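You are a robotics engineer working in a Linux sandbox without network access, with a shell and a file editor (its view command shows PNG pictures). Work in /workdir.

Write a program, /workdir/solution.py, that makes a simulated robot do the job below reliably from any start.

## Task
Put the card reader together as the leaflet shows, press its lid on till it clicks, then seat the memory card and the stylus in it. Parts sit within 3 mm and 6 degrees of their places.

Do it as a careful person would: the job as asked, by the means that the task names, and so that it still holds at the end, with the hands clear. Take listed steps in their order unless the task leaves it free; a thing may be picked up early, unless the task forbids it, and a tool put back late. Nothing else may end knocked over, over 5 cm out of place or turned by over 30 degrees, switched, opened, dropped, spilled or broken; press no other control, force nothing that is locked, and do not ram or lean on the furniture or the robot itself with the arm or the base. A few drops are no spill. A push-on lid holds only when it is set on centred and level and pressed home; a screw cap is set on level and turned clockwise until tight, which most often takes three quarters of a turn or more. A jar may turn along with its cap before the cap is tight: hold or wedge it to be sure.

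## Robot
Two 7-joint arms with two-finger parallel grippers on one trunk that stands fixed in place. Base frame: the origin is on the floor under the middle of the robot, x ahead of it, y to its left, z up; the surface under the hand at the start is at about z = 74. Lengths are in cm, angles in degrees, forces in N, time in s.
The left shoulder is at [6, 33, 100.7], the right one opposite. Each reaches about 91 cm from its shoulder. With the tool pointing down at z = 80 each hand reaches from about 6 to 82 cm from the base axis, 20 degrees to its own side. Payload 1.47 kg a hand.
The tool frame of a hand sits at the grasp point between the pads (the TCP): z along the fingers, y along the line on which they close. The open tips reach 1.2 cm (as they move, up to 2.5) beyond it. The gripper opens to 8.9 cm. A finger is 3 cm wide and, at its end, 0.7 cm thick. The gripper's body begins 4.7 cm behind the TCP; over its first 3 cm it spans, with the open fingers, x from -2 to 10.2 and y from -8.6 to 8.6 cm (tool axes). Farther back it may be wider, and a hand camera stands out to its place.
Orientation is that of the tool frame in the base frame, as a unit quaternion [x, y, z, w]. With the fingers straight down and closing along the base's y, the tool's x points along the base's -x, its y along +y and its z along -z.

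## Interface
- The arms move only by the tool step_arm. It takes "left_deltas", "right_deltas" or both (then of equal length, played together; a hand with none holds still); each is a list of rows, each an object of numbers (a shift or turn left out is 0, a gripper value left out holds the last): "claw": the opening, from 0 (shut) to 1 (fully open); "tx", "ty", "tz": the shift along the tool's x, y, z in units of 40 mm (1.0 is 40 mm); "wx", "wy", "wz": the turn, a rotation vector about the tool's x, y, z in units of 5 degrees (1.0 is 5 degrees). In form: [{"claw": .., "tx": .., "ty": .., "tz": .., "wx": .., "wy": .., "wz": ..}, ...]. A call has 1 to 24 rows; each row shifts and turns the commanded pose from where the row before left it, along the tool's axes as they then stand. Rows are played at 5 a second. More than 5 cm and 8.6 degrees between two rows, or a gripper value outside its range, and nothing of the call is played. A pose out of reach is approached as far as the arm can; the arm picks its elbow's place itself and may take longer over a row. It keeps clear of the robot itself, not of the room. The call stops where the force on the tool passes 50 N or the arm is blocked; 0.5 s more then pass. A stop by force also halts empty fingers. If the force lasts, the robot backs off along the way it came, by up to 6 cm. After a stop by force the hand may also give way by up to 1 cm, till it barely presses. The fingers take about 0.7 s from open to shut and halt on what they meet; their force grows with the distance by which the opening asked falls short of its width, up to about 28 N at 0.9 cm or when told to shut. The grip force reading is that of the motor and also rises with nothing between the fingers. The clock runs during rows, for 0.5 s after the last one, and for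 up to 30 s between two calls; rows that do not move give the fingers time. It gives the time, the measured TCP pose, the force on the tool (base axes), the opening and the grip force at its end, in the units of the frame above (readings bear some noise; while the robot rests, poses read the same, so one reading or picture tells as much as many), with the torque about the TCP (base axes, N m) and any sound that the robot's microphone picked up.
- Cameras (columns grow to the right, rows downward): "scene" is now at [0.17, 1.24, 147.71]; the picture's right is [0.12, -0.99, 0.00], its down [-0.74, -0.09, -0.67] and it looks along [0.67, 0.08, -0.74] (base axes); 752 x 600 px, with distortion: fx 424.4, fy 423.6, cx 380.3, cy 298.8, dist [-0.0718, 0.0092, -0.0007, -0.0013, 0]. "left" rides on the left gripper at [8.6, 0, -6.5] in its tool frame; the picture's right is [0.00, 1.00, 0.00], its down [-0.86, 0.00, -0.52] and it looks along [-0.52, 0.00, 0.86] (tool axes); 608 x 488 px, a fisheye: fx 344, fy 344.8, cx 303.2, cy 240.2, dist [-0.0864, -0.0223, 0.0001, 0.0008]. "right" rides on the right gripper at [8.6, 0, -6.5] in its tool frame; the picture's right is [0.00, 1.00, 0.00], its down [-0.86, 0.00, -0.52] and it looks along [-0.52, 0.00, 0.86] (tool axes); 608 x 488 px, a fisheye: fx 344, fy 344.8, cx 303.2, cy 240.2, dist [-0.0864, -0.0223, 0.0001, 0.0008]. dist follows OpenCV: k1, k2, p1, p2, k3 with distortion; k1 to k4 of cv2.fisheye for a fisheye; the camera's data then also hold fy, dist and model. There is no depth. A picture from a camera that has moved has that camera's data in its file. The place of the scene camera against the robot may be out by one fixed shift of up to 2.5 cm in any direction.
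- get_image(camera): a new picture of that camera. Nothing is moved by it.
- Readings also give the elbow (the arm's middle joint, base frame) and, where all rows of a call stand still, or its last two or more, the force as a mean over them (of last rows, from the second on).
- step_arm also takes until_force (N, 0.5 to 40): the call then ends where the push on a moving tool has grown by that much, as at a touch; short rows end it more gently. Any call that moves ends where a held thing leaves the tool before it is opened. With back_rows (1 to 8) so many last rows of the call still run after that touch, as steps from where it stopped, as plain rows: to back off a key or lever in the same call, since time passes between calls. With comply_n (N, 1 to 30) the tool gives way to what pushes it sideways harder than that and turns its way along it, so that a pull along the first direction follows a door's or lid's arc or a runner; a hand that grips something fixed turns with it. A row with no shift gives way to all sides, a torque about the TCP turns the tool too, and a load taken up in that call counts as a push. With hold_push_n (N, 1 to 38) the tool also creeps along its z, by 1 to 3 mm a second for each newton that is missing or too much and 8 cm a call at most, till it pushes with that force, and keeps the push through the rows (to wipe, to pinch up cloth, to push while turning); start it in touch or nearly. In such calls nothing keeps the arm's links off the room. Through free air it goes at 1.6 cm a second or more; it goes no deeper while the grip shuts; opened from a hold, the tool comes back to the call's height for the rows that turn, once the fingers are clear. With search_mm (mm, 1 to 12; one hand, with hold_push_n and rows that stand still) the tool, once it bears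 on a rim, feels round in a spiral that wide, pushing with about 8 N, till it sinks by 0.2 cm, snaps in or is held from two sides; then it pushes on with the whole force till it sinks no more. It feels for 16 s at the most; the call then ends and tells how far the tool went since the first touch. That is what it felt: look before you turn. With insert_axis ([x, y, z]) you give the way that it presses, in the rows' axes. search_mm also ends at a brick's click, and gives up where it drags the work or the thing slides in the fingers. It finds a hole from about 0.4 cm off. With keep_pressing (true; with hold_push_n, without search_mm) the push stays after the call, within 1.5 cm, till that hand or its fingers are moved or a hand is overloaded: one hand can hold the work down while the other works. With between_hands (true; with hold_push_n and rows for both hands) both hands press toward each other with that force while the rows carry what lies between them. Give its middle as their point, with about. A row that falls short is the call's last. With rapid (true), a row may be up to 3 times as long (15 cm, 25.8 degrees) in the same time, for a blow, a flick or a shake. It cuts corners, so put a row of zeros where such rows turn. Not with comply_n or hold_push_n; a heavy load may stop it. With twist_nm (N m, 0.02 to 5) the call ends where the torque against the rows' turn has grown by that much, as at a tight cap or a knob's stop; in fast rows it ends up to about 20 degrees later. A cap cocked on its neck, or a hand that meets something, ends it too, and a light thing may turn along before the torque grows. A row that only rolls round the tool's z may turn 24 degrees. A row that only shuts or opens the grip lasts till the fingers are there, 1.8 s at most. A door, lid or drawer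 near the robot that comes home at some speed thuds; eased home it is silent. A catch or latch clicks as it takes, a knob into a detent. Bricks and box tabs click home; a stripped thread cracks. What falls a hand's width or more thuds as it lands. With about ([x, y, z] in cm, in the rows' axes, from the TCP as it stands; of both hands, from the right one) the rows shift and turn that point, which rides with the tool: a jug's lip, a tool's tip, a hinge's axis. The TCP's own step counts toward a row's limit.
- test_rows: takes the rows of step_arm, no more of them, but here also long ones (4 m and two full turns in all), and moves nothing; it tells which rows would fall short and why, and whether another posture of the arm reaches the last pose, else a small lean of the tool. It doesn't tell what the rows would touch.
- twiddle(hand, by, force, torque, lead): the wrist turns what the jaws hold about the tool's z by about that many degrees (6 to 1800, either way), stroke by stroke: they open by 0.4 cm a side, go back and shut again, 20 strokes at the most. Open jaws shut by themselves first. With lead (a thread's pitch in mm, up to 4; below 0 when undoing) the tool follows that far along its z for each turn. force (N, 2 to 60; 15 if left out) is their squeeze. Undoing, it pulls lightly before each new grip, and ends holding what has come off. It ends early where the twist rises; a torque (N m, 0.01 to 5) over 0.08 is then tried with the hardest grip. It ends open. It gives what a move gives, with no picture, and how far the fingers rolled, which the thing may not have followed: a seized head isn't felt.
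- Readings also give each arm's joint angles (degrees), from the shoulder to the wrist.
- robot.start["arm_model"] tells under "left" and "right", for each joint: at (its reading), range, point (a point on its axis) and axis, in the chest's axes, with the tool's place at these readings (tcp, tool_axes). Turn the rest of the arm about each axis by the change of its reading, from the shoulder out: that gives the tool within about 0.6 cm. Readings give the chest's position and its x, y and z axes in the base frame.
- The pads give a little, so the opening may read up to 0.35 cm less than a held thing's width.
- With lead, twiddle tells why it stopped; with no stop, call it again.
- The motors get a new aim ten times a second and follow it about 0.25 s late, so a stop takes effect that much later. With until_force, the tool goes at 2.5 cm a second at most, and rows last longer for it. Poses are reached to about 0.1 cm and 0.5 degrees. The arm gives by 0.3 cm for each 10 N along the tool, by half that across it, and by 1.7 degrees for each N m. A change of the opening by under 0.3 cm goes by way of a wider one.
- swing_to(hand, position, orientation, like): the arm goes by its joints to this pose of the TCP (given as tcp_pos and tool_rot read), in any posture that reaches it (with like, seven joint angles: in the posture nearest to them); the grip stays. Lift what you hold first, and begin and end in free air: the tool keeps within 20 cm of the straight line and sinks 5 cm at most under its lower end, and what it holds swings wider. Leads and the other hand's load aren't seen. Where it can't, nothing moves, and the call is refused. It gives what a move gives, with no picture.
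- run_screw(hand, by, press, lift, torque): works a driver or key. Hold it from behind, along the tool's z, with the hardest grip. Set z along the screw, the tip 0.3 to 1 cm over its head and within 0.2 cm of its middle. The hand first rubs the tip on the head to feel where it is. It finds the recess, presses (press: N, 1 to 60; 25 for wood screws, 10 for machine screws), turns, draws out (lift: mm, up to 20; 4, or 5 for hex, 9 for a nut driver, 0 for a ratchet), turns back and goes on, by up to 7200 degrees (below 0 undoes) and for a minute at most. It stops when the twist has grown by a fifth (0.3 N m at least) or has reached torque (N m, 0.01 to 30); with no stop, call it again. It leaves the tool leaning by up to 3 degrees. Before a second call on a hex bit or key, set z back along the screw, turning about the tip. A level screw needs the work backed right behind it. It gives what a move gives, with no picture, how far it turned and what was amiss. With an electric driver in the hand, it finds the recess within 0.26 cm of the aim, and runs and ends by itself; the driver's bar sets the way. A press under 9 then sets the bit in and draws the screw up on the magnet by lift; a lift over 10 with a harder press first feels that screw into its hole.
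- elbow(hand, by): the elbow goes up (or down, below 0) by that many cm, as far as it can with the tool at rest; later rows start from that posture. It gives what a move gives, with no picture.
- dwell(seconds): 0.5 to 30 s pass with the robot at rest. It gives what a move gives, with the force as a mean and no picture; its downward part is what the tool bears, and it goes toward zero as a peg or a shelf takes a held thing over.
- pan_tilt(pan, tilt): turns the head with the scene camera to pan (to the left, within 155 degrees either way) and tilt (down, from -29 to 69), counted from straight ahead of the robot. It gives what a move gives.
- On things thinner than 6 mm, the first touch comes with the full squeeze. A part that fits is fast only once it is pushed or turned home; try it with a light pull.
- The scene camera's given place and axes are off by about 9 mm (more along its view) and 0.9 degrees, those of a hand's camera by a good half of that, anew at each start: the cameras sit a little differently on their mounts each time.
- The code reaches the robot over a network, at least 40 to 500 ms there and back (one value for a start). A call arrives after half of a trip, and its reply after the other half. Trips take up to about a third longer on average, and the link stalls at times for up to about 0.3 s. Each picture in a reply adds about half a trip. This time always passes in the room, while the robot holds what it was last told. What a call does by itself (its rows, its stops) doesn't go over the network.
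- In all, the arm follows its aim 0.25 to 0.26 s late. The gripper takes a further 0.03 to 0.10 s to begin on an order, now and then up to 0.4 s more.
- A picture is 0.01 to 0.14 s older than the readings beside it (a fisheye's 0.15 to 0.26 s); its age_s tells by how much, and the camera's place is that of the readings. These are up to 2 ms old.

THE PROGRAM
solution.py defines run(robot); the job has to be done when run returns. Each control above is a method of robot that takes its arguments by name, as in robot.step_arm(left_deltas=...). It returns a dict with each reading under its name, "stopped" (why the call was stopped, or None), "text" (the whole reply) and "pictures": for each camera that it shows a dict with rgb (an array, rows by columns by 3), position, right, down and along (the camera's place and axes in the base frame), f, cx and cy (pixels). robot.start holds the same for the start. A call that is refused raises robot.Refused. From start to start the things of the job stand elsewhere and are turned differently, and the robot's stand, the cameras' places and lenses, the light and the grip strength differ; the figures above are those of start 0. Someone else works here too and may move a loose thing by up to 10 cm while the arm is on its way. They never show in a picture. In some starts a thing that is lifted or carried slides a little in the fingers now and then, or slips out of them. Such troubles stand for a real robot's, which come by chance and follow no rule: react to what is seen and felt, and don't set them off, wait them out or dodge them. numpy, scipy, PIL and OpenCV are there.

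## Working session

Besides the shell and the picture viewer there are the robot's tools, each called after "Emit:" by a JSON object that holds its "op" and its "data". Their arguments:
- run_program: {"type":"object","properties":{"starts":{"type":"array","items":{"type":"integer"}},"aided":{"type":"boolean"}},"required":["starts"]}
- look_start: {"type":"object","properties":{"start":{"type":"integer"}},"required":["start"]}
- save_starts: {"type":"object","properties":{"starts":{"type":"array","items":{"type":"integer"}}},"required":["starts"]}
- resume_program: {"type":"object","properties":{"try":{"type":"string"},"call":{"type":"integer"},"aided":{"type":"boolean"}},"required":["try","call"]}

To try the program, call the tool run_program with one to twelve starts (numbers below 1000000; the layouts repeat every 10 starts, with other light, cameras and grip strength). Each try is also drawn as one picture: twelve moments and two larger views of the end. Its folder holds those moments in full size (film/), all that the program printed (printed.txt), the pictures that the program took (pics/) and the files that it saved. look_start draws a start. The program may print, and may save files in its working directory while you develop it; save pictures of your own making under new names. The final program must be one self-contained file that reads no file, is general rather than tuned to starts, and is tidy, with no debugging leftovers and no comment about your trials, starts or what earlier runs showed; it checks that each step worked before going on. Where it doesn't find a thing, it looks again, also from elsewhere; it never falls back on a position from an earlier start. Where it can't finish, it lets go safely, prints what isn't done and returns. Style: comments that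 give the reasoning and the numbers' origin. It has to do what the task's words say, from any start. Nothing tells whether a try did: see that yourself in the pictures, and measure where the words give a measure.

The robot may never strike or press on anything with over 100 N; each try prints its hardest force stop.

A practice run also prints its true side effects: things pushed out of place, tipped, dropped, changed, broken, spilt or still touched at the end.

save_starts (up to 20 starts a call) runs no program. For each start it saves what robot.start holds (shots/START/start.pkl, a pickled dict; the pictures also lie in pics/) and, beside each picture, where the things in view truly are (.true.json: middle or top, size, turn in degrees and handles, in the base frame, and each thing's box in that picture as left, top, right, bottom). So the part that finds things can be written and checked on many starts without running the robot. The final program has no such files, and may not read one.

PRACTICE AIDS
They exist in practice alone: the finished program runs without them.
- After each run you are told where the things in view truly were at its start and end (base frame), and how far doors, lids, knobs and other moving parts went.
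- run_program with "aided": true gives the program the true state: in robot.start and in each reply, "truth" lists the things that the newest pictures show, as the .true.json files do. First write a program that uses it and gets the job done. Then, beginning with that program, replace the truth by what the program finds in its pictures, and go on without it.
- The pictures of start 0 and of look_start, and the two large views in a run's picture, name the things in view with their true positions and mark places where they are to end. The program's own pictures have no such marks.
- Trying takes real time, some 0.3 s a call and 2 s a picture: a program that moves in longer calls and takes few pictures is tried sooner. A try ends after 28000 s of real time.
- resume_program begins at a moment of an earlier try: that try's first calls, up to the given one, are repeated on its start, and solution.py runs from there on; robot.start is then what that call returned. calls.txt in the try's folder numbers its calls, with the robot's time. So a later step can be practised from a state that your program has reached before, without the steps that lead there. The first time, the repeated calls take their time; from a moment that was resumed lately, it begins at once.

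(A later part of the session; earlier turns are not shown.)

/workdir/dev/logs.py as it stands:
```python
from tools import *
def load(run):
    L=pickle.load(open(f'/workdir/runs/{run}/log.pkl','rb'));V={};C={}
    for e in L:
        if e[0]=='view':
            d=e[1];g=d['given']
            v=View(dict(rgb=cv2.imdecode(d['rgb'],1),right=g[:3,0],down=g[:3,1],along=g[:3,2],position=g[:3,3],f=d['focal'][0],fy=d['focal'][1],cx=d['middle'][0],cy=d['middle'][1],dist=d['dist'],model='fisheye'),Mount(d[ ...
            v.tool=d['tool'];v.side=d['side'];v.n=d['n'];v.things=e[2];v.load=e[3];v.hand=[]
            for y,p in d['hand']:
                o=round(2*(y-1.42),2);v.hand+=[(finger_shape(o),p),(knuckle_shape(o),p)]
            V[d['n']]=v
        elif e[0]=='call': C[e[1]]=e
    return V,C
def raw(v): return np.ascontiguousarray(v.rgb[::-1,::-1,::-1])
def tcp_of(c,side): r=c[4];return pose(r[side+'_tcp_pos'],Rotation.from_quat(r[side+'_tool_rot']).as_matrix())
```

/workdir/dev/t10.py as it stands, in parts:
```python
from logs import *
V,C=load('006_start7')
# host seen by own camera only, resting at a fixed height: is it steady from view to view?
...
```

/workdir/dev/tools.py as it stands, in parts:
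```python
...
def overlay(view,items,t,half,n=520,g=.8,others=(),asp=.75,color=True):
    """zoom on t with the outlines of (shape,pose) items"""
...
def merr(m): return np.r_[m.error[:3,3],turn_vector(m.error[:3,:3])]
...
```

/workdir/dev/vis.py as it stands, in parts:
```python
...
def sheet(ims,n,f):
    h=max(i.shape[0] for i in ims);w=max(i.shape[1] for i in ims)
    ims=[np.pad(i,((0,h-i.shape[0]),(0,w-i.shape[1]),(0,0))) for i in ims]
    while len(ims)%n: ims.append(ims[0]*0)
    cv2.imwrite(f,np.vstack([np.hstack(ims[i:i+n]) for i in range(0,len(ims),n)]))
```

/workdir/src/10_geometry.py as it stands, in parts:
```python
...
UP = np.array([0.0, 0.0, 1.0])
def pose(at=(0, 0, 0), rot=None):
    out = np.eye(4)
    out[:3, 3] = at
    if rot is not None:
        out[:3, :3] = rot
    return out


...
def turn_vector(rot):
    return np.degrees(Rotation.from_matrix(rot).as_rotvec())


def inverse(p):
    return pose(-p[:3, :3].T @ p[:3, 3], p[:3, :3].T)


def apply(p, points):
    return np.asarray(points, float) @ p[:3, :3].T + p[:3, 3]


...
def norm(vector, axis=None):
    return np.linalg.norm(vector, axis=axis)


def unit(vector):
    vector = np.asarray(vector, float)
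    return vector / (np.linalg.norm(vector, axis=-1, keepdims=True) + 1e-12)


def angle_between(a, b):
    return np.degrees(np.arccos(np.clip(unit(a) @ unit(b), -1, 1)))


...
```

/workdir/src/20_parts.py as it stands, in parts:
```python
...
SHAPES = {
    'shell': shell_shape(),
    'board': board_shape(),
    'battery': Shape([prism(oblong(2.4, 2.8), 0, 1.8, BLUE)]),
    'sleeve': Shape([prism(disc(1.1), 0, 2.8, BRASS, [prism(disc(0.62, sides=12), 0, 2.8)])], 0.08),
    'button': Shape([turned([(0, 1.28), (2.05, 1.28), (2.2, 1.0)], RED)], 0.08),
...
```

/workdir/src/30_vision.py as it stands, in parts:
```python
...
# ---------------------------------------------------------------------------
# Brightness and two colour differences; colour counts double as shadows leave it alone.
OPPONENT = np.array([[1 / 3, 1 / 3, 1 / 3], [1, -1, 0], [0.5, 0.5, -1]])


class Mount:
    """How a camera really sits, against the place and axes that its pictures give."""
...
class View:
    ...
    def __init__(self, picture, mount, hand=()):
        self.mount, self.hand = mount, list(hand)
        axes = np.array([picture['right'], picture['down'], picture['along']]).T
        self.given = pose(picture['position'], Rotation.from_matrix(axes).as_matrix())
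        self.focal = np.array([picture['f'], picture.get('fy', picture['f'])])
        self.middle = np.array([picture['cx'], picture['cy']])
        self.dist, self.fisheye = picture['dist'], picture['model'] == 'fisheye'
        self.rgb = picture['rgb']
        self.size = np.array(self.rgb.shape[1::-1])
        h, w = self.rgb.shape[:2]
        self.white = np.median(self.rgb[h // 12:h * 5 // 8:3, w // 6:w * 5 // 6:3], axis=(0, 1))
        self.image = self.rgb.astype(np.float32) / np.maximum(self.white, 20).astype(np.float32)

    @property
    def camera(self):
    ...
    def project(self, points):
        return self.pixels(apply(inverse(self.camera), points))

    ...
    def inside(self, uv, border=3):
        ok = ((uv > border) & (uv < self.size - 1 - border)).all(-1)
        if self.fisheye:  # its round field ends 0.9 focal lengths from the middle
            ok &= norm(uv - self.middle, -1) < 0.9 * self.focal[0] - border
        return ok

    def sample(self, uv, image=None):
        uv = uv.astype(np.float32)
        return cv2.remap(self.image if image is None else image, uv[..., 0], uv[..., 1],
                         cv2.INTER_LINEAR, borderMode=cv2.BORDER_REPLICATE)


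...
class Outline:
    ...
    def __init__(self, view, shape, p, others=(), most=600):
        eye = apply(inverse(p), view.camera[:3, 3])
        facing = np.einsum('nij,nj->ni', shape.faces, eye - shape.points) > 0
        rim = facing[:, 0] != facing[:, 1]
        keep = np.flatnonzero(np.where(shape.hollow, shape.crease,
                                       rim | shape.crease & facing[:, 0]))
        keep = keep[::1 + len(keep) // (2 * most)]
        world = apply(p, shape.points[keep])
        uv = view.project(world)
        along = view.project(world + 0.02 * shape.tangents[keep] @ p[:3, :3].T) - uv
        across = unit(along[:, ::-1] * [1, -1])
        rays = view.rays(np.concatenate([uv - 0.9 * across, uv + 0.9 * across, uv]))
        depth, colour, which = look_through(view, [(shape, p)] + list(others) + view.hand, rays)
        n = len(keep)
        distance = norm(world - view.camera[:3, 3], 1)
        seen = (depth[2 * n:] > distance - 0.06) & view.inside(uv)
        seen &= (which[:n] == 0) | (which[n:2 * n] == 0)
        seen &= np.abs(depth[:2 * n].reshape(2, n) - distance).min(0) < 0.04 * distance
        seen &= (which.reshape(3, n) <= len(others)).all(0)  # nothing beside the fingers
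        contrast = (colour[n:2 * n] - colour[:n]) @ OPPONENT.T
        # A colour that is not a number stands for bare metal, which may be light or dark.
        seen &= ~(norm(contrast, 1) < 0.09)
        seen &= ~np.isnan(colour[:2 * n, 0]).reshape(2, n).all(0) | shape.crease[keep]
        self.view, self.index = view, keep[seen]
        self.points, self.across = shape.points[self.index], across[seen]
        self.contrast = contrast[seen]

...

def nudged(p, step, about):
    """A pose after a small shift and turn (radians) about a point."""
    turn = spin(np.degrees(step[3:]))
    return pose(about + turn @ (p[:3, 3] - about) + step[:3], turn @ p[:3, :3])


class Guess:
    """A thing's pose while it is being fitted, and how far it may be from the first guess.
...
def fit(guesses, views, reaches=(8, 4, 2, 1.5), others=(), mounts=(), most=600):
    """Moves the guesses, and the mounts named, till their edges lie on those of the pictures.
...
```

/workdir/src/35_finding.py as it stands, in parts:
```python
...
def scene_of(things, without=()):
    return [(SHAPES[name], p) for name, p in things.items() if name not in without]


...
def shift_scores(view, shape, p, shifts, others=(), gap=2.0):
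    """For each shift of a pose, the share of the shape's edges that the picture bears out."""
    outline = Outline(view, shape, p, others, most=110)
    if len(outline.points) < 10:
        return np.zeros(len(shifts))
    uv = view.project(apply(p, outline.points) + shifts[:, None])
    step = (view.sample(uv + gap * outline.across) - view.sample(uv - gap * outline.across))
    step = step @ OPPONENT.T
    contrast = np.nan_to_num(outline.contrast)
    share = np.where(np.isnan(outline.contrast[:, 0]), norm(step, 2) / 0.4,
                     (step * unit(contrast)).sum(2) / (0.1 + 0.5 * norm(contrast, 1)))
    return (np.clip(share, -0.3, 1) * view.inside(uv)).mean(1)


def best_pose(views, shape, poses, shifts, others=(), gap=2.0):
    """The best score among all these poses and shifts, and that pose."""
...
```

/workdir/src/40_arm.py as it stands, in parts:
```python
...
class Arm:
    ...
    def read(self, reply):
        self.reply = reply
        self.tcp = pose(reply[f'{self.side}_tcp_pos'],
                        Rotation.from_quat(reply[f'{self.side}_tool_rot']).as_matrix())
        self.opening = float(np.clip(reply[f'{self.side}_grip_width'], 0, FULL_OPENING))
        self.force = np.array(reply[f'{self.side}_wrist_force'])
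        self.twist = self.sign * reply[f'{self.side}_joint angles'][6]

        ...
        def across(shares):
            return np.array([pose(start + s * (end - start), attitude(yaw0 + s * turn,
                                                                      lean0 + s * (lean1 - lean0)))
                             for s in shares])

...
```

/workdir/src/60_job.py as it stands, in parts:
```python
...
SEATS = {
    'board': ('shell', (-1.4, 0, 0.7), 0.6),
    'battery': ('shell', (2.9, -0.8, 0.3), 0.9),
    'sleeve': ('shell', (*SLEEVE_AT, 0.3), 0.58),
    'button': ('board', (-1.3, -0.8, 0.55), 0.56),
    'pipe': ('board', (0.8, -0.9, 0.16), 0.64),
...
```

```bash
cd /workdir; head -20 runs/007_start7/printed.txt; python - <<'E'
import pickle,numpy as np
L=pickle.load(open('runs/007_start7/log.pkl','rb'))
for e in L[2:32]:
    r=e[4];print(e[1],r['left_tcp_pos'],r['left_tool_rot'],r['left_joint angles'],r['left_elbow'])
E
```

```text
still cmd [0. 0. 0.] got [-0.1  0.1  0.1] err [ 0.2   0.5   0.6   0.   -0.   -0.11] t 12.3
still cmd [0. 0. 0.] got [0.1 0.  0. ] err [ 0.3   0.5   0.6   0.   -0.   -0.11] t 13.3
still cmd [0. 0. 0.] got [0. 0. 0.] err [ 0.3   0.5   0.6   0.   -0.   -0.11] t 14.4
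still5 cmd [0. 0. 0.] got [0. 0. 0.] err [ 0.3   0.5   0.6   0.   -0.   -0.11] t 16.2
step cmd [0.2 0.  0. ] got [ 0.  -1.1  0.9] err [ 0.1  -0.6   1.5   0.   -0.   -0.11] t 17.3
step cmd [0.2 0.  0. ] got [0.  0.1 0. ] err [-0.1  -0.5   1.5   0.   -0.   -0.11] t 18.4
step cmd [0.2 0.  0. ] got [1.  0.3 0. ] err [ 0.7  -0.2   1.5   0.   -0.   -0.11] t 19.4
step cmd [0.2 0.  0. ] got [-0.1 -0.1  0.1] err [ 0.4  -0.3   1.6   0.   -0.   -0.11] t 20.5
step cmd [-0.2  0.   0. ] got [ 0.   0.  -0.1] err [ 0.6  -0.3   1.5   0.   -0.   -0.11] t 21.6
step cmd [-0.2  0.   0. ] got [-0.5  0.4 -0.1] err [ 0.3   0.1   1.4   0.   -0.   -0.11] t 22.7
step cmd [-0.2  0.   0. ] got [ 0.1  0.  -0.1] err [ 0.6   0.1   1.3   0.   -0.   -0.11] t 23.8
step cmd [-0.2  0.   0. ] got [-0.2  1.   0. ] err [ 0.6   1.1   1.3   0.   -0.   -0.11] t 24.9
step cmd [-0.2  0.   0. ] got [-0.8 -1.6 -0.9] err [ 0.   -0.5   0.4   0.   -0.   -0.11] t 25.9
step cmd [0.  0.2 0. ] got [-0.2  0.1  1.4] err [-0.2  -0.6   1.8   0.   -0.   -0.11] t 26.9
step cmd [0.  0.2 0. ] got [ 0.1  0.4 -0.5] err [-0.1  -0.4   1.3   0.   -0.   -0.11] t 28.1
step cmd [0.  0.2 0. ] got [-0.1 -0.2 -0.6] err [-0.2  -0.8   0.7   0.   -0.   -0.11] t 29.1
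step cmd [0.  0.2 0. ] got [-0.1  1.1  1.2] err [-0.3   0.1   1.9   0.   -0.   -0.11] t 30.2
step cmd [ 0.  -0.2  0. ] got [ 0.   0.1 -1.3] err [-0.3   0.4   0.6   0.   -0.   -0.11] t 31.2
step cmd [ 0.  -0.2  0. ] got [ 0.1 -1.2  0.2] err [-0.2  -0.6   0.8   0.   -0.   -0.11] t 32.3
step cmd [ 0.  -0.2  0. ] got [0.1 0.1 0. ] err [-0.1  -0.3   0.8   0.   -0.   -0.11] t 33.4
3 [46.03, 0.04, 92.05] [1.0, -0.001, 0.0, 0.0] [61.6, 12.8, -23.7, 110.2, 6.0, 58.3, 35.1] [13.29, 24.26, 128.43]
4 [46.02, 0.05, 92.06] [1.0, -0.001, 0.0, 0.0] [61.6, 12.8, -23.7, 110.2, 6.0, 58.3, 35.1] [13.29, 24.26, 128.43]
5 [46.03, 0.05, 92.06] [1.0, -0.001, 0.0, 0.0] [61.6, 12.8, -23.7, 110.2, 6.0, 58.3, 35.1] [13.29, 24.26, 128.43]
6 [46.03, 0.05, 92.06] [1.0, -0.001, 0.0, 0.0] [61.6, 12.8, -23.7, 110.2, 6.0, 58.3, 35.1] [13.29, 24.26, 128.43]
7 [46.03, 0.05, 92.06] [1.0, -0.001, 0.0, 0.0] [61.6, 12.8, -23.7, 110.2, 6.0, 58.3, 35.1] [13.29, 24.26, 128.43]
8 [46.03, -0.06, 92.15] [1.0, -0.001, 0.0, 0.0] [61.6, 12.8, -23.7, 109.9, 6.0, 58.5, 35.2] [13.29, 24.26, 128.43]
9 [46.03, -0.05, 92.15] [1.0, -0.001, 0.0, 0.0] [61.6, 12.8, -23.7, 109.9, 6.0, 58.5, 35.2] [13.29, 24.26, 128.43]
10 [46.13, -0.02, 92.15] [1.0, -0.001, 0.0, 0.0] [61.5, 13.0, -23.7, 109.8, 6.1, 58.5, 35.0] [13.28, 23.99, 128.48]
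11 [46.12, -0.03, 92.16] [1.0, -0.001, 0.0, 0.0] [61.5, 13.0, -23.7, 109.8, 6.1, 58.5, 35.0] [13.28, 23.99, 128.48]
12 [46.12, -0.03, 92.15] [1.0, -0.001, 0.0, 0.0] [61.5, 13.0, -23.7, 109.8, 6.1, 58.5, 35.0] [13.28, 23.99, 128.48]
13 [46.07, 0.01, 92.14] [1.0, -0.001, 0.0, 0.0] [61.5, 12.8, -23.7, 110.0, 6.0, 58.4, 35.1] [13.18, 24.18, 127.94]
14 [46.08, 0.01, 92.13] [1.0, -0.001, 0.0, 0.0] [61.5, 12.8, -23.7, 110.0, 6.0, 58.4, 35.1] [13.18, 24.18, 127.94]
15 [46.06, 0.11, 92.13] [1.0, -0.001, 0.0, 0.0] [61.5, 12.7, -23.7, 110.2, 5.9, 58.4, 35.0] [13.18, 24.18, 127.94]
16 [45.98, -0.05, 92.04] [1.0, -0.001, 0.0, 0.0] [61.6, 12.8, -23.6, 110.1, 6.0, 58.3, 35.2] [13.18, 24.18, 127.94]
17 [45.96, -0.04, 92.18] [1.0, -0.001, 0.0, 0.0] [61.6, 12.7, -23.6, 110.1, 5.9, 58.4, 35.2] [13.18, 24.18, 127.94]
18 [45.97, 0.0, 92.13] [1.0, -0.001, 0.0, 0.0] [61.5, 12.7, -23.6, 110.2, 5.9, 58.3, 35.2] [13.18, 24.18, 127.94]
19 [45.96, -0.02, 92.07] [1.0, -0.001, 0.0, 0.0] [61.5, 12.7, -23.6, 110.2, 6.0, 58.3, 35.2] [13.18, 24.18, 127.94]
20 [45.95, 0.09, 92.19] [1.0, -0.001, 0.0, 0.0] [61.5, 12.5, -23.6, 110.3, 5.8, 58.4, 35.2] [13.15, 24.3, 128.36]
21 [45.95, 0.1, 92.06] [1.0, -0.001, 0.0, 0.0] [61.5, 12.6, -23.6, 110.4, 5.9, 58.2, 35.2] [12.87, 24.34, 128.56]
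22 [45.96, -0.02, 92.08] [1.0, -0.001, 0.0, 0.0] [61.5, 12.7, -23.6, 110.2, 5.9, 58.3, 35.2] [13.2, 24.27, 128.17]
23 [45.97, -0.01, 92.08] [1.0, -0.001, 0.0, 0.0] [61.5, 12.7, -23.6, 110.2, 5.9, 58.3, 35.2] [13.2, 24.27, 128.17]
24 [45.97, -0.01, 92.08] [1.0, -0.001, 0.0, 0.0] [61.5, 12.7, -23.6, 110.2, 5.9, 58.3, 35.2] [13.2, 24.27, 128.17]
25 [45.85, -0.04, 92.06] [1.0, -0.001, 0.0, 0.0] [61.6, 12.6, -23.5, 110.4, 5.9, 58.2, 35.3] [13.08, 24.25, 128.13]
26 [45.96, -0.01, 91.97] [1.0, -0.001, 0.0, 0.0] [61.5, 12.8, -23.5, 110.3, 6.0, 58.1, 35.2] [13.24, 24.29, 127.92]
27 [45.96, -0.0, 91.87] [1.0, -0.001, 0.0, 0.0] [61.5, 12.8, -23.5, 110.4, 6.0, 58.0, 35.2] [13.24, 24.29, 127.92]
28 [45.86, -0.05, 91.73] [1.0, -0.001, 0.0, 0.0] [61.5, 12.8, -23.5, 110.6, 6.0, 57.8, 35.3] [13.31, 24.17, 128.34]
29 [45.98, -0.02, 91.64] [1.0, -0.001, 0.0, 0.0] [61.4, 13.0, -23.5, 110.5, 6.1, 57.7, 35.1] [13.31, 24.17, 128.34]
30 [45.97, -0.03, 91.55] [1.0, -0.001, 0.0, 0.0] [61.4, 13.1, -23.4, 110.6, 6.1, 57.5, 35.1] [13.36, 24.02, 128.21]
31 [45.97, -0.03, 91.56] [1.0, -0.001, 0.0, 0.0] [61.4, 13.1, -23.4, 110.6, 6.1, 57.5, 35.1] [13.36, 24.02, 128.21]
32 [45.95, -0.03, 91.65] [1.0, -0.001, 0.0, 0.0] [61.4, 13.0, -23.4, 110.5, 6.1, 57.7, 35.1] [13.15, 23.89, 128.27]
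```

```bash
cd /workdir; cp src/30_vision.py dev/30_old.txt; python - <<'E'
s=open('src/30_vision.py').read()
s=s.replace('''# Brightness and two colour differences; colour counts double as shadows leave it alone.
OPPONENT = np.array([[1 / 3, 1 / 3, 1 / 3], [1, -1, 0], [0.5, 0.5, -1]])
''','''def tones(rgb):
    """Lightness and two colour shares. Shade changes the first alone, and contrasts not at all."""
    r, g, b = np.moveaxis(rgb, -1, 0)
    light = (r + g + b) / 3 + 0.12  # the addend keeps the grain in black from being blown up
    return np.stack([0.8 * np.log(light), (r - g) / light, ((r + g) / 2 - b) / light], -1)
''')
s=s.replace('''        self.image = self.rgb.astype(np.float32) / np.maximum(self.white, 20).astype(np.float32)
''','''        self.image = self.rgb.astype(np.float32) / np.maximum(self.white, 20).astype(np.float32)
        self.tones = tones(cv2.GaussianBlur(self.image, (0, 0), 0.7))
''')
a=s.index("        seen &= (which.reshape(3, n)");b=s.index("def nudged")
s=s[:a]+'''        # A finger may lie behind an edge, but where it covers a part its model is too rough.
        seen &= ((which <= len(others)) | (depth > np.tile(distance, 3))).reshape(3, n).all(0)
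        contrast = tones(colour[n:2 * n]) - tones(colour[:n])
        # A colour that is not a number stands for bare metal, which may be light or dark.
        seen &= ~(norm(contrast, 1) < 0.09)
        seen &= ~np.isnan(colour[:2 * n, 0]).reshape(2, n).all(0) | shape.crease[keep]
        # Where the colours differ, they tell more than lightness, which shadows can reverse.
        coloured = norm(contrast[:, 1:], 1) > 0.25
        contrast[coloured, 0] *= 0.3
        self.view, self.index = view, keep[seen]
        self.points, self.across = shape.points[self.index], across[seen]
        self.metal = np.isnan(contrast[seen, 0])
        self.expected = np.where(self.metal, 0.45, norm(contrast[seen], 1))
        self.direction = unit(np.nan_to_num(contrast[seen]))

    def response(self, step):
        """How much of the change in tone across each edge point (last axis but one) is as expected."""
        return np.where(self.metal, norm(step, -1), (step * self.direction).sum(-1))

    def match(self, p, reach):
        """Looks across each edge point for the picture's edge: offsets in pixels and weights."""
        if not len(self.points):
            return np.zeros(0), np.zeros(0)
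        steps = np.arange(-np.ceil(2 * reach) - 5, np.ceil(2 * reach) + 6) / 2
        uv = self.view.project(apply(p, self.points))
        line = uv + steps[:, None, None] * self.across
        along = self.across[:, ::-1] * [1, -1]
        profile = sum(self.view.sample(line + k * along) for k in (-1, 0, 1)) / 3
        tone, rise, steps = tones(profile), profile[4:] - profile[:-4], steps[2:-2]
        response = self.response(tone[4:] - tone[:-4])
        # Grain gives steps of up to about 0.025; a real edge shows at least 0.3 of the expected one.
        grain = 0.025 / (profile[2:-2].mean(-1) + 0.12)
        strength = np.clip((response - grain) / (0.06 + 0.3 * self.expected), 0, 1)
        strength[1:-1] *= (response[1:-1] >= response[:-2]) & (response[1:-1] > response[2:])
        merit = strength * (response + 0.3) * np.exp(-0.5 * (steps[:, None] / reach) ** 2)
        best, each = merit[2:-2].argmax(0) + 2, np.arange(len(uv))
        # Tones draw an edge toward its dark side, so its exact place is taken from plain colours.
        around = (rise[best + np.arange(-2, 3)[:, None], each] * rise[best, each]).sum(-1)
        peak = around[1:-1].argmax(0)
        a, b, c = (around[peak + k, each] for k in range(3))
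        shift = peak - 1 + np.clip(0.5 * (a - c) / np.minimum(a - 2 * b + c, -1e-6), -1, 1)
        strength = strength[best, each]
        return np.where(strength > 0, steps[best] + shift / 2, 0), strength * self.view.inside(uv)


'''+s[b:]
open('src/30_vision.py','w').write(s)
s=open('src/35_finding.py').read()
a=s.index("    step = (view.sample(uv + gap");b=s.index("    return (np.clip(share")
s=s[:a]+'''    step = (view.sample(uv + gap * outline.across, view.tones)
            - view.sample(uv - gap * outline.across, view.tones))
    share = outline.response(step) / (0.1 + 0.5 * outline.expected)
'''+s[b:]
open('src/35_finding.py','w').write(s)
E
cat > dev/t11.py <<'E'
from logs import *
V,C=load('006_start7')
ims=[]
for grp in ([64,67,70,73,76],[99,102,105,108,111,114],[136,139,142,145,148,151],[175,178,181,184,187],[214,217,220,223,226,229],[251,254,257,260,263]):
    ref=V[grp[2]];name=ref.load[0]
    T=dict(ref.things)
    ih0=V[max(n for n in V if n<grp[0])].load[1]
    for n in grp:
        own,side=V[n],V[n+1];t0=time.time()
        side.mount=Mount(side.mount.error,.25,.3)
        hs=['shell']+(['board'] if n>80 and name!='lid' else [])
        oth=scene_of(T,hs+[name])
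        G=[Guess(SHAPES[h],own.things[h],[.5,.5,.2,.3,.3,5]) for h in hs]
        p=own.tool@ih0
        sh=np.array([own.tool[:3,:3]@[x,0,z] for x in np.arange(-.8,.81,.08) for z in np.arange(-.8,.81,.08)])
        sc,p=best_pose([own,side],SHAPES[name],[p],sh,oth+[(g.shape,g.pose) for g in G],1.5)
        held=Guess(SHAPES[name],p,[.3,.1,.3,1,4,1.5],own.tool[:3,:3])
        fit([held]+G,[own,side],(4,2,1.5),oth,[side.mount])
        ih=inverse(own.tool)@held.pose
        host,at,_=SEATS[name];seat=G[hs.index(host)].pose@pose(at)
        print(n,name,'sc %.2f'%sc,'ih',np.round(10*(ih[:3,3]-ih0[:3,3]),1),np.round(turn_vector(ih[:3,:3]@ih0[:3,:3].T),1),'off',np.round(10*(held.pose[:3,3]-seat[:3,3]),1),'agr',[round(g.agreement,2) for g in [held]+G],'%.1fs'%(time.time()-t0))
        if n==grp[2]:
            it=[(g.shape,g.pose) for g in [held]+G];c=held.pose[:3,3]
            ims+=[overlay(own,it,c,4.5,480,others=oth),overlay(side,it,c,4.5,480,others=oth)]
sheet(ims,4,'v/a.png')
E
python dev/t11.py
```

```text
64 board sc 0.70 ih [-0.5 -0.1  0.9] [-0.1  0.2 -0.1] off [ 1.6  2.  33.2] agr [np.float64(0.72), np.float64(0.68)] 0.3s
67 board sc 0.75 ih [-0.3 -0.2  0.5] [ 0.1  0.3 -0. ] off [-0.9 -1.3 10.4] agr [np.float64(0.77), np.float64(0.6)] 0.3s
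70 board sc 0.74 ih [-0.2 -0.   0.5] [-0.3  0.4 -0.1] off [-0.1 -0.3  8.9] agr [np.float64(0.75), np.float64(0.6)] 0.3s
73 board sc 0.71 ih [-0.3 -0.1  0.3] [-0.   0.4 -0.1] off [ 0.1 -0.1 -0. ] agr [np.float64(0.75), np.float64(0.67)] 0.3s
76 board sc 0.70 ih [-0.2 -0.1  0.1] [-0.1  0.2  0. ] off [ 0.1 -0.  -0.1] agr [np.float64(0.74), np.float64(0.69)] 0.3s
99 battery sc 0.57 ih [ 1.4 -0.3 -4.1] [-0.3  0.3  0.3] off [ 1.   5.7 33.7] agr [np.float64(0.57), np.float64(0.68), np.float64(0.82)] 0.3s
102 battery sc 0.57 ih [ 1.2 -0.3 -3.8] [-0.1  2.3 -0. ] off [-1.3  3.8 12.7] agr [np.float64(0.6), np.float64(0.61), np.float64(0.79)] 0.3s
105 battery sc 0.56 ih [ 1.2 -0.1 -3.8] [-0.2  3.2 -0.1] off [ 0.8  3.2 13.4] agr [np.float64(0.6), np.float64(0.57), np.float64(0.78)] 0.4s
108 battery sc 0.56 ih [ 0.8 -0.1 -4.5] [-0.2 -0.9 -0.3] off [-0.8  1.9 15.6] agr [np.float64(0.62), np.float64(0.6), np.float64(0.78)] 0.4s
111 battery sc 0.56 ih [ 1.5 -0.2 -4. ] [-0.2  1.1  0. ] off [-0.5  3.2  5. ] agr [np.float64(0.54), np.float64(0.59), np.float64(0.8)] 0.4s
114 battery sc 0.69 ih [ 1.5 -0.3 -3.9] [-0.1  1.9  0.2] off [-0.1  2.5  4.7] agr [np.float64(0.65), np.float64(0.58), np.float64(0.79)] 0.4s
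136 sleeve sc 0.70 ih [-1.5  0.1  1.3] [-0.4 -2.   0. ] off [ 0.8  1.6 30.3] agr [np.float64(0.7), np.float64(0.63), np.float64(0.73)] 0.3s
139 sleeve sc 0.62 ih [-1.6 -0.1  1.3] [-0.4 -2.2 -0. ] off [1.9 0.4 6.7] agr [np.float64(0.62), np.float64(0.65), np.float64(0.76)] 0.3s
142 sleeve sc 0.65 ih [-1.5 -0.1  1. ] [-0.5 -2.5 -0. ] off [ 1.2 -0.1  7.5] agr [np.float64(0.75), np.float64(0.65), np.float64(0.75)] 0.3s
145 sleeve sc 0.67 ih [-1.9 -0.   1.6] [-0.5 -1.9 -0. ] off [-0.2  0.1  8. ] agr [np.float64(0.64), np.float64(0.66), np.float64(0.75)] 0.4s
148 sleeve sc 0.62 ih [-1.6 -0.   1.5] [-0.5 -1.6 -0. ] off [ 0.7 -0.   4.6] agr [np.float64(0.66), np.float64(0.69), np.float64(0.75)] 0.3s
151 sleeve sc 0.62 ih [-1.8  0.1  1.5] [ 0.1 -1.9 -0. ] off [ 0.  -1.3  0.4] agr [np.float64(0.68), np.float64(0.7), np.float64(0.77)] 0.3s
175 button sc 0.56 ih [-9.1 -0.2 -2.7] [-0.3 -0.9  0.2] off [-1.1 -9.4 34.4] agr [np.float64(0.26), np.float64(0.6), np.float64(0.78)] 0.3s
178 button sc 0.48 ih [-9.  -0.3 -3.1] [-0.1 -1.3  0. ] off [ -0.9 -10.6   9. ] agr [np.float64(0.36), np.float64(0.53), np.float64(0.72)] 0.3s
181 button sc 0.50 ih [-3.2  0.1 -2.1] [-0.  -1.3  0. ] off [-0.  -4.8  8.7] agr [np.float64(0.47), np.float64(0.55), np.float64(0.72)] 0.3s
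184 button sc 0.54 ih [-8.9 -0.5 -3.2] [ 0.  -1.5  0. ] off [-1.6 -8.1 11.6] agr [np.float64(0.39), np.float64(0.54), np.float64(0.75)] 0.3s
187 button sc 0.42 ih [-8.9 -0.3 -3.6] [-0.1 -1.4  0.1] off [-1.4 -7.9  9.2] agr [np.float64(0.27), np.float64(0.55), np.float64(0.69)] 0.3s
214 pipe sc 0.64 ih [-1.1 -0.1  0.9] [ 0.   4.7 -0.1] off [-1.8 -0.6 32.3] agr [np.float64(0.64), np.float64(0.55), np.float64(0.45)] 0.3s
217 pipe sc 0.57 ih [ 1.2 -0.1 -0.8] [-0.1  0.8  0.1] off [-0.  -2.5  9. ] agr [np.float64(0.55), np.float64(0.53), np.float64(0.64)] 0.3s
220 pipe sc 0.59 ih [-0.6 -0.1  0.3] [ 0.1  2.5 -0.1] off [0.1 0.8 9.2] agr [np.float64(0.56), np.float64(0.56), np.float64(0.63)] 0.3s
223 pipe sc 0.57 ih [ 0.5 -0.1 -1.1] [-0.   2.8 -0. ] off [-0.2 -1.6  8.4] agr [np.float64(0.51), np.float64(0.55), np.float64(0.61)] 0.3s
226 pipe sc 0.53 ih [ 3.4 -0.2 -3.8] [-0.1 -0.7  0. ] off [-0.8 -3.9  3. ] agr [np.float64(0.43), np.float64(0.51), np.float64(0.55)] 0.3s
229 pipe sc 0.53 ih [ 1.9 -0.  -1.6] [-0.1  0.5  0.1] off [-0.2 -1.6  0.7] agr [np.float64(0.51), np.float64(0.53), np.float64(0.48)] 0.3s
251 lid sc 0.55 ih [ 0.9 -0.1 -2.9] [ 0.2 -0.2 -0. ] off [-0.8  2.4 39.4] agr [np.float64(0.73), np.float64(0.41)] 0.3s
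254 lid sc 0.64 ih [ 0.9 -0.1 -2.9] [ 0.2 -0.2 -0. ] off [-3.5  0.9  9.9] agr [np.float64(0.79), np.float64(0.36)] 0.3s
257 lid sc 0.64 ih [ 0.9 -0.1 -2.9] [ 0.2 -0.1 -0. ] off [-1.3  1.7 11. ] agr [np.float64(0.79), np.float64(0.46)] 0.3s
260 lid sc 0.66 ih [ 0.9 -0.1 -2.9] [ 0.2 -0.1 -0.1] off [-0.8 -0.3 11.4] agr [np.float64(0.78), np.float64(0.42)] 0.3s
263 lid sc 0.61 ih [ 0.9 -0.1 -2.9] [ 0.2 -0.2 -0.1] off [-0.2 -0.1  8.6] agr [np.float64(0.78), np.float64(0.5)] 0.3s
```

View /workdir/v/a.png

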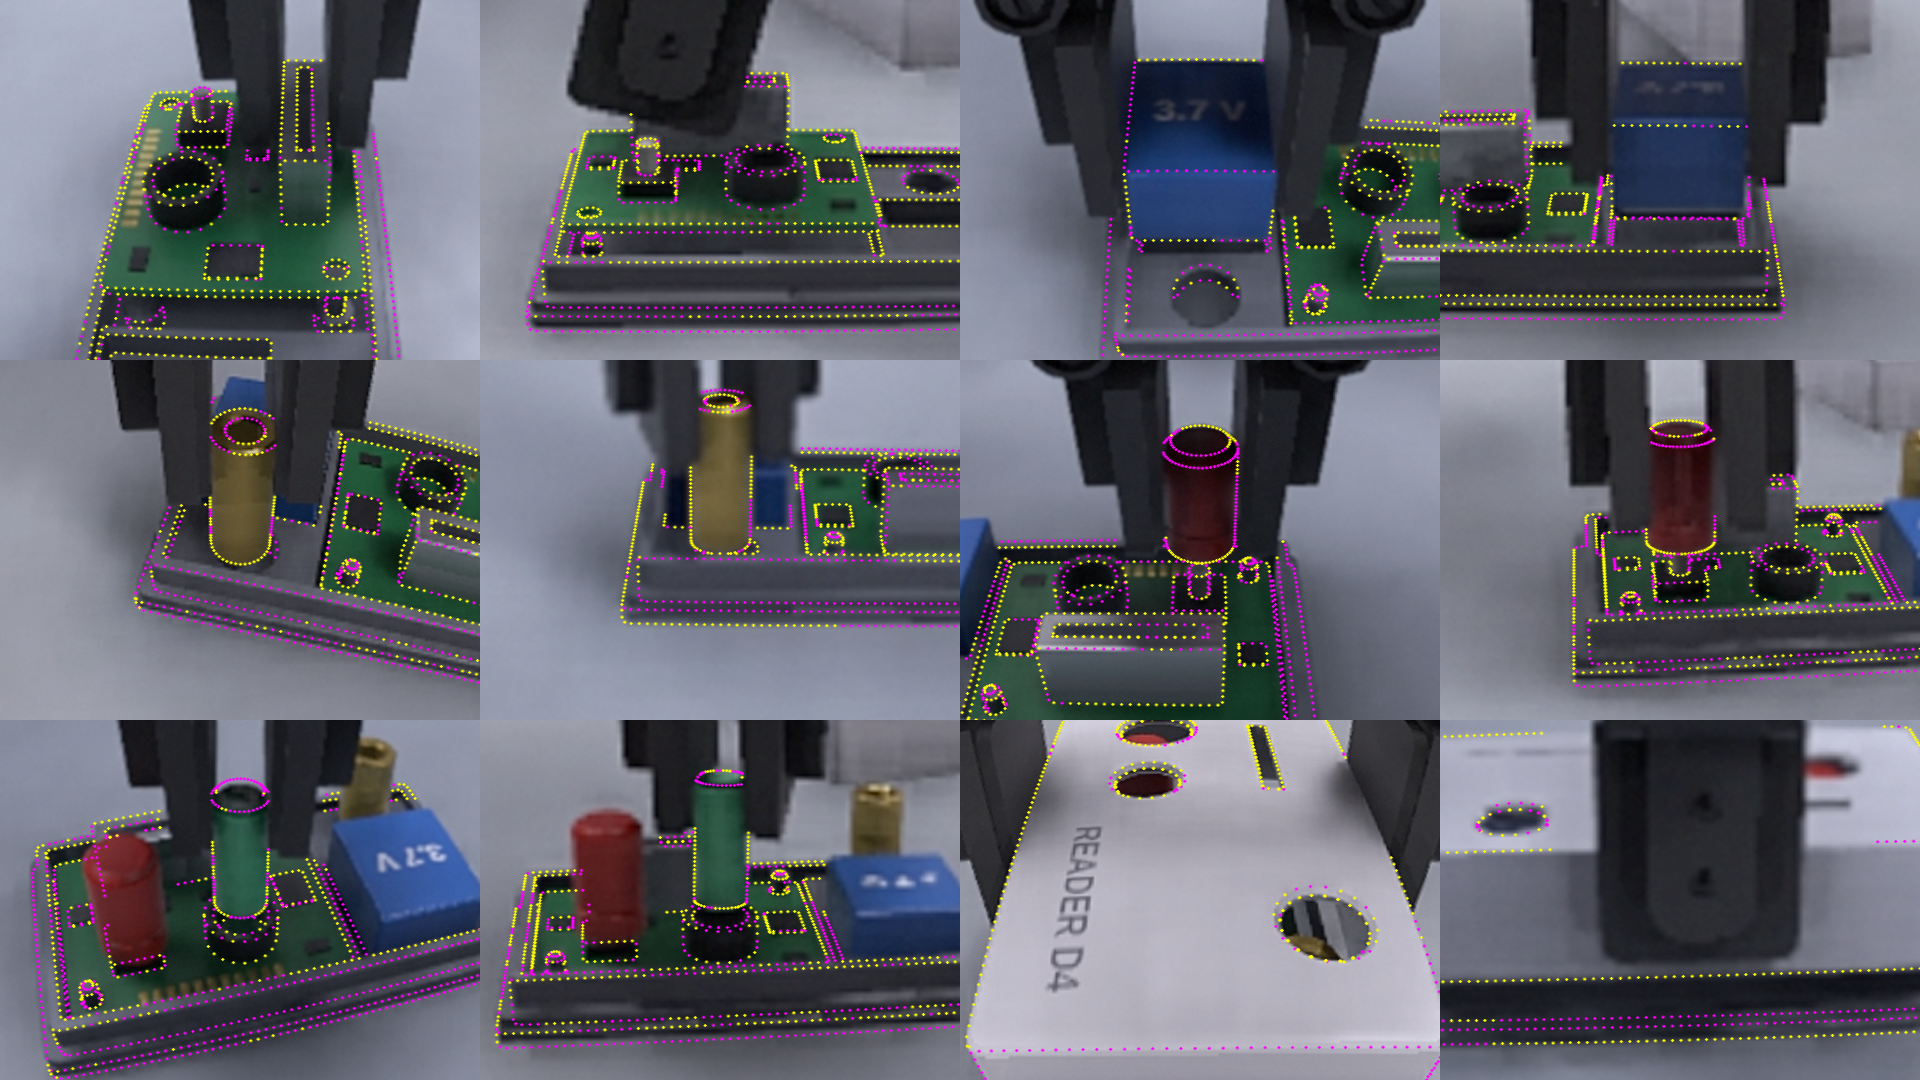

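```bash
cd /workdir; cat > dev/t12.py <<'E'
from logs import *
V,C=load('006_start7')
ims=[]
for n in (118,155,194,220,233):
    own,side=V[n],V[n+1];T=dict(own.things)
    side.mount=Mount(side.mount.error,.25,.3)
    names=['shell','board','battery']+['sleeve']*(n>150)+['button']*(n>190)+['pipe']*(n>230)
    G=[Guess(SHAPES[h],T[h],[.5,.5,.2,.3,.3,5] if h in('shell','board') else [.5,.5,.5,8,8,5]) for h in names]
    fit(G,[own,side],(12,8,4,2,1.5),[],[side.mount])
    for h,g in zip(names,G):
        d=inverse(G[0].pose)@g.pose;print(n,h,d[:3,3],'tilt %.1f'%angle_between(d[:3,2],UP),'agr %.2f'%g.agreement)
    it=[(g.shape,g.pose) for g in G];c=G[2].pose[:3,3]
    if n!=220:ims+=[overlay(own,it,c,5.5,480),overlay(side,it,c,5.5,480)]
sheet(ims,4,'v/a.png')
E
python dev/t12.py
```

```text
118 shell [0. 0. 0.] tilt 0.0 agr 0.67
118 board [-1.38   0.046  0.715] tilt 0.5 agr 0.77
118 battery [ 2.882 -0.772  0.266] tilt 0.7 agr 0.89
155 shell [0. 0. 0.] tilt 0.0 agr 0.63
155 board [-1.363  0.015  0.712] tilt 0.3 agr 0.75
155 battery [ 2.87  -0.857  0.189] tilt 0.5 agr 0.95
155 sleeve [2.896 1.378 0.217] tilt 2.3 agr 0.83
194 shell [0. 0. 0.] tilt 0.0 agr 0.56
194 board [-1.426 -0.016  0.743] tilt 0.2 agr 0.76
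194 battery [ 2.846 -0.762  0.264] tilt 1.8 agr 0.90
194 sleeve [2.834 1.535 0.276] tilt 1.3 agr 0.81
194 button [-2.715 -0.844  1.327] tilt 0.4 agr 0.72
220 shell [0. 0. 0.] tilt 0.0 agr 0.51
220 board [-1.428 -0.076  0.775] tilt 0.6 agr 0.59
220 battery [ 2.862 -0.787  0.247] tilt 1.8 agr 0.87
220 sleeve [2.868 1.469 0.262] tilt 1.5 agr 0.82
220 button [-2.713 -0.892  1.364] tilt 1.4 agr 0.72
233 shell [0. 0. 0.] tilt 0.0 agr 0.60
233 board [-1.442 -0.032  0.742] tilt 0.8 agr 0.78
233 battery [ 2.857 -0.823  0.269] tilt 1.8 agr 0.88
233 sleeve [2.879 1.408 0.247] tilt 2.5 agr 0.80
233 button [-2.721 -0.825  1.348] tilt 5.5 agr 0.80
233 pipe [-0.661 -0.945  0.879] tilt 0.9 agr 0.61
```

View /workdir/v/a.png

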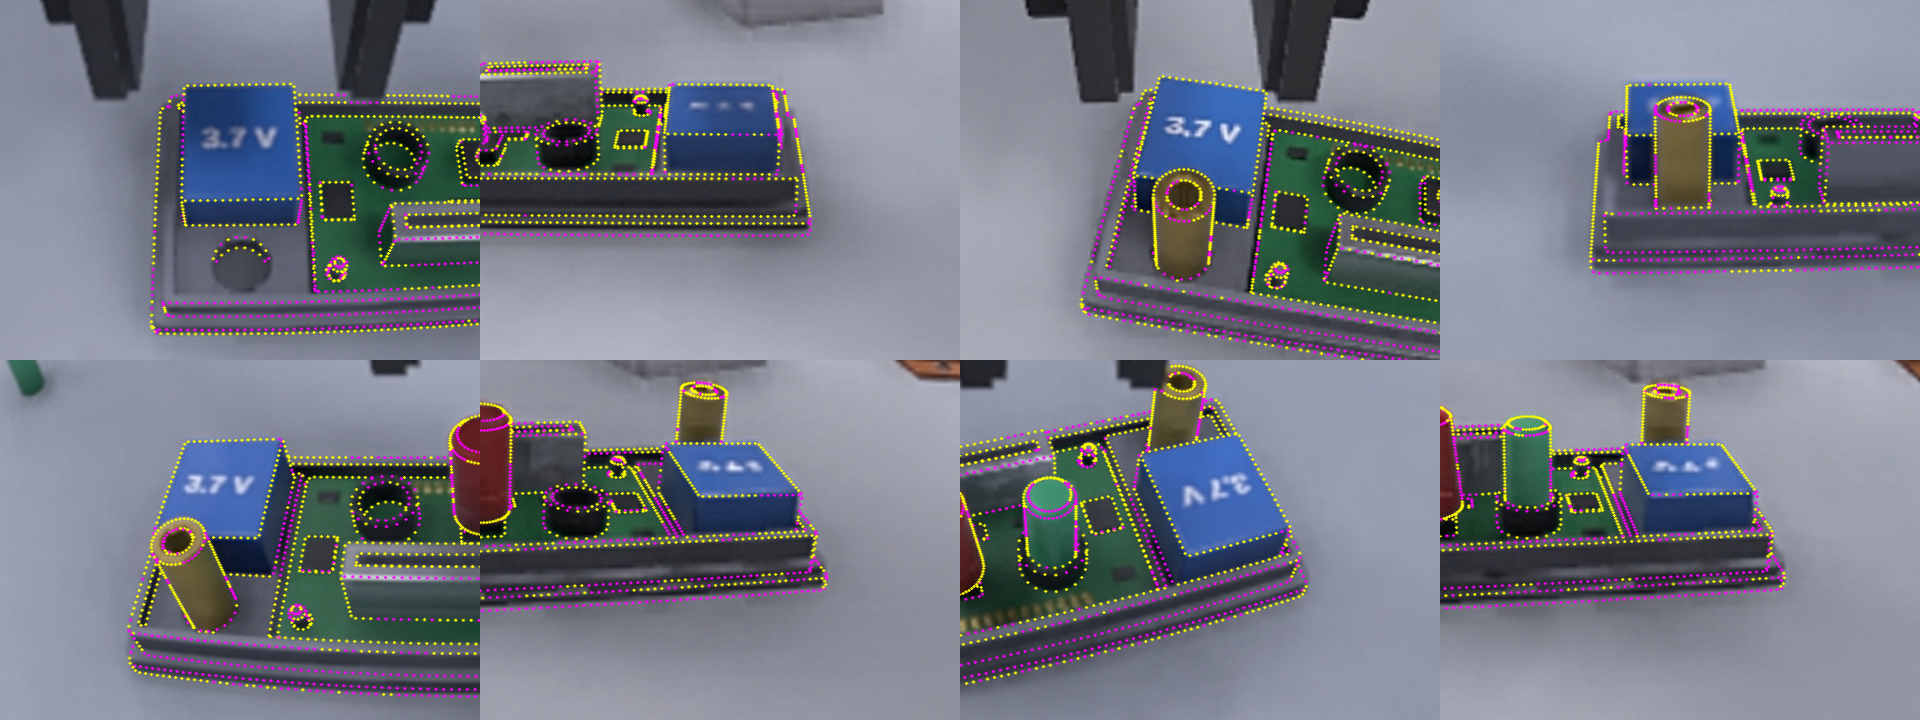

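```bash
cd /workdir; cat > dev/t13.py <<'E'
from logs import *
V,C=load('006_start7')
for n in range(84,120):
    c=C[n]
    if c[2]=='step_arm': print(n,c[3],c[4]['left_tcp_pos'],c[4]['left_grip_width'],c[4]['left_wrist_force'])
    elif n in V: print(n,'view',V[n].side,V[n].tool[:3,3],V[n].things['battery'][:3,3],V[n].things['shell'][:3,3],None if V[n].load is None else V[n].load[1][:3,3], merr(V[n].mount))
E
python dev/t13.py
```

```text
84 {'left_deltas': 9} [61.65, 1.48, 83.57] 3.18 [-0.6, -0.1, 0.8]
85 {'left_deltas': 1} [61.63, 1.51, 83.58] 3.18 [-0.5, -0.9, 0.1]
86 view left [61.763  1.617 83.628] [58.42   6.663 73.873] [46.236  0.174 73.834] None [-0.037  0.771 -0.18  -0.144  0.37  -0.007]
87 {'left_deltas': 4} [58.52, 6.85, 81.93] 3.18 [-0.3, 0.2, 0.7]
88 {'left_deltas': 1} [58.53, 6.89, 81.92] 3.18 [-0.4, 0.7, 1.1]
89 view left [58.635  6.992 81.95 ] [58.42   6.663 73.873] [46.236  0.174 73.834] None [-0.037  0.771 -0.18  -0.144  0.37  -0.007]
90 {'left_deltas': 3} [58.3, 6.66, 78.97] 3.18 [0.7, 0.3, -0.6]
91 {'left_deltas': 6, 'until_force': 4} [58.19, 6.52, 77.0] 3.18 [-0.4, 1.2, 0.0]
92 {'left_deltas': 3} [58.19, 6.53, 77.04] 2.42 [0.0, -0.2, -0.2]
93 {'left_deltas': 4} [58.18, 6.62, 78.56] 2.42 [0.1, 0.0, 0.4]
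94 {'left_deltas': 1} [58.18, 6.62, 78.54] 2.42 [-0.7, -1.0, -0.6]
95 view left [58.284  6.724 78.55 ] [58.262  6.643 73.631] [46.236  0.174 73.834] [-0.     0.     3.742] [-0.037  0.771 -0.18  -0.144  0.37  -0.007]
96 {'left_deltas': 11} [49.11, -0.43, 80.72] 2.42 [0.4, -0.4, -0.8]
97 {'right_deltas': 24} [49.15, -0.44, 80.69] 2.42 [0.5, 1.0, -0.6]
98 {'right_deltas': 4} [49.15, -0.42, 80.7] 2.42 [0.1, 0.5, 0.2]
99 view left [49.201 -0.335 80.741] [58.262  6.643 73.631] [46.236  0.174 73.834] [-0.217 -0.019  3.673] [-0.037  0.771 -0.18  -0.144  0.37  -0.007]
100 view right [ 49.301 -11.059  84.82 ] [58.262  6.643 73.631] [46.236  0.174 73.834] None [ 0.366 -0.844  1.783 -0.157  0.557  0.46 ]
101 {'left_deltas': 9} [48.93, -0.61, 78.63] 2.42 [0.4, -0.2, 0.4]
102 view left [48.969 -0.502 78.658] [58.262  6.643 73.631] [46.153  0.152 73.779] [-0.166 -0.014  3.625] [-0.037  0.771 -0.18  -0.144  0.37  -0.007]
103 view right [ 49.291 -11.069  84.819] [58.262  6.643 73.631] [46.153  0.152 73.779] None [ 0.378 -0.848  1.855 -0.19   0.543  0.45 ]
104 {'left_deltas': 7} [49.09, -0.68, 78.69] 2.42 [-0.3, 0.4, -1.1]
105 view left [49.133 -0.571 78.719] [58.262  6.643 73.631] [46.167  0.17  73.773] [-0.171  0.     3.629] [-0.037  0.771 -0.18  -0.144  0.37  -0.007]
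106 view right [ 49.291 -11.069  84.82 ] [58.262  6.643 73.631] [46.167  0.17  73.773] None [ 0.394 -0.846  1.842 -0.191  0.55   0.413]
107 {'left_deltas': 7} [48.96, -0.74, 78.87] 2.42 [0.1, -0.2, -0.3]
108 view left [49.005 -0.663 78.911] [58.262  6.643 73.631] [46.142  0.163 73.775] [-0.166  0.001  3.623] [-0.037  0.771 -0.18  -0.144  0.37  -0.007]
109 view right [ 49.291 -11.069  84.82 ] [58.262  6.643 73.631] [46.142  0.163 73.775] None [ 0.368 -0.833  1.828 -0.199  0.552  0.408]
110 {'left_deltas': 17, 'until_force': 3} [48.93, -0.67, 77.85] 2.42 [-0.1, -0.2, 0.0]
111 view left [48.958 -0.608 77.875] [58.262  6.643 73.631] [46.165  0.157 73.796] [-0.152 -0.009  3.611] [-0.037  0.771 -0.18  -0.144  0.37  -0.007]
112 view right [ 49.291 -11.069  84.819] [58.262  6.643 73.631] [46.165  0.157 73.796] None [ 0.379 -0.849  1.819 -0.195  0.566  0.43 ]
113 {'left_deltas': 8, 'hold_push_n': 5} [49.0, -0.77, 77.85] 2.42 [-1.3, 0.6, 4.6]
114 view left [49.044 -0.66  77.868] [58.262  6.643 73.631] [46.084  0.163 73.775] [-0.093 -0.007  3.562] [-0.037  0.771 -0.18  -0.144  0.37  -0.007]
115 view right [ 49.291 -11.069  84.819] [58.262  6.643 73.631] [46.084  0.163 73.775] None [ 0.387 -0.832  1.839 -0.191  0.573  0.366]
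116 {'left_deltas': 3} [49.01, -0.77, 77.85] 3.11 [0.0, 0.0, 0.4]
117 {'left_deltas': 10} [49.08, -0.82, 82.01] 3.11 [0.5, -1.1, -0.4]
118 view left [49.143 -0.717 82.024] [49.004 -0.65  74.317] [46.115  0.169 73.767] None [-0.037  0.771 -0.18  -0.144  0.37  -0.007]
119 view right [ 49.291 -11.069  84.819] [49.004 -0.65  74.317] [46.115  0.169 73.767] None [ 0.309 -0.734  1.813 -0.253  0.526  0.431]
```

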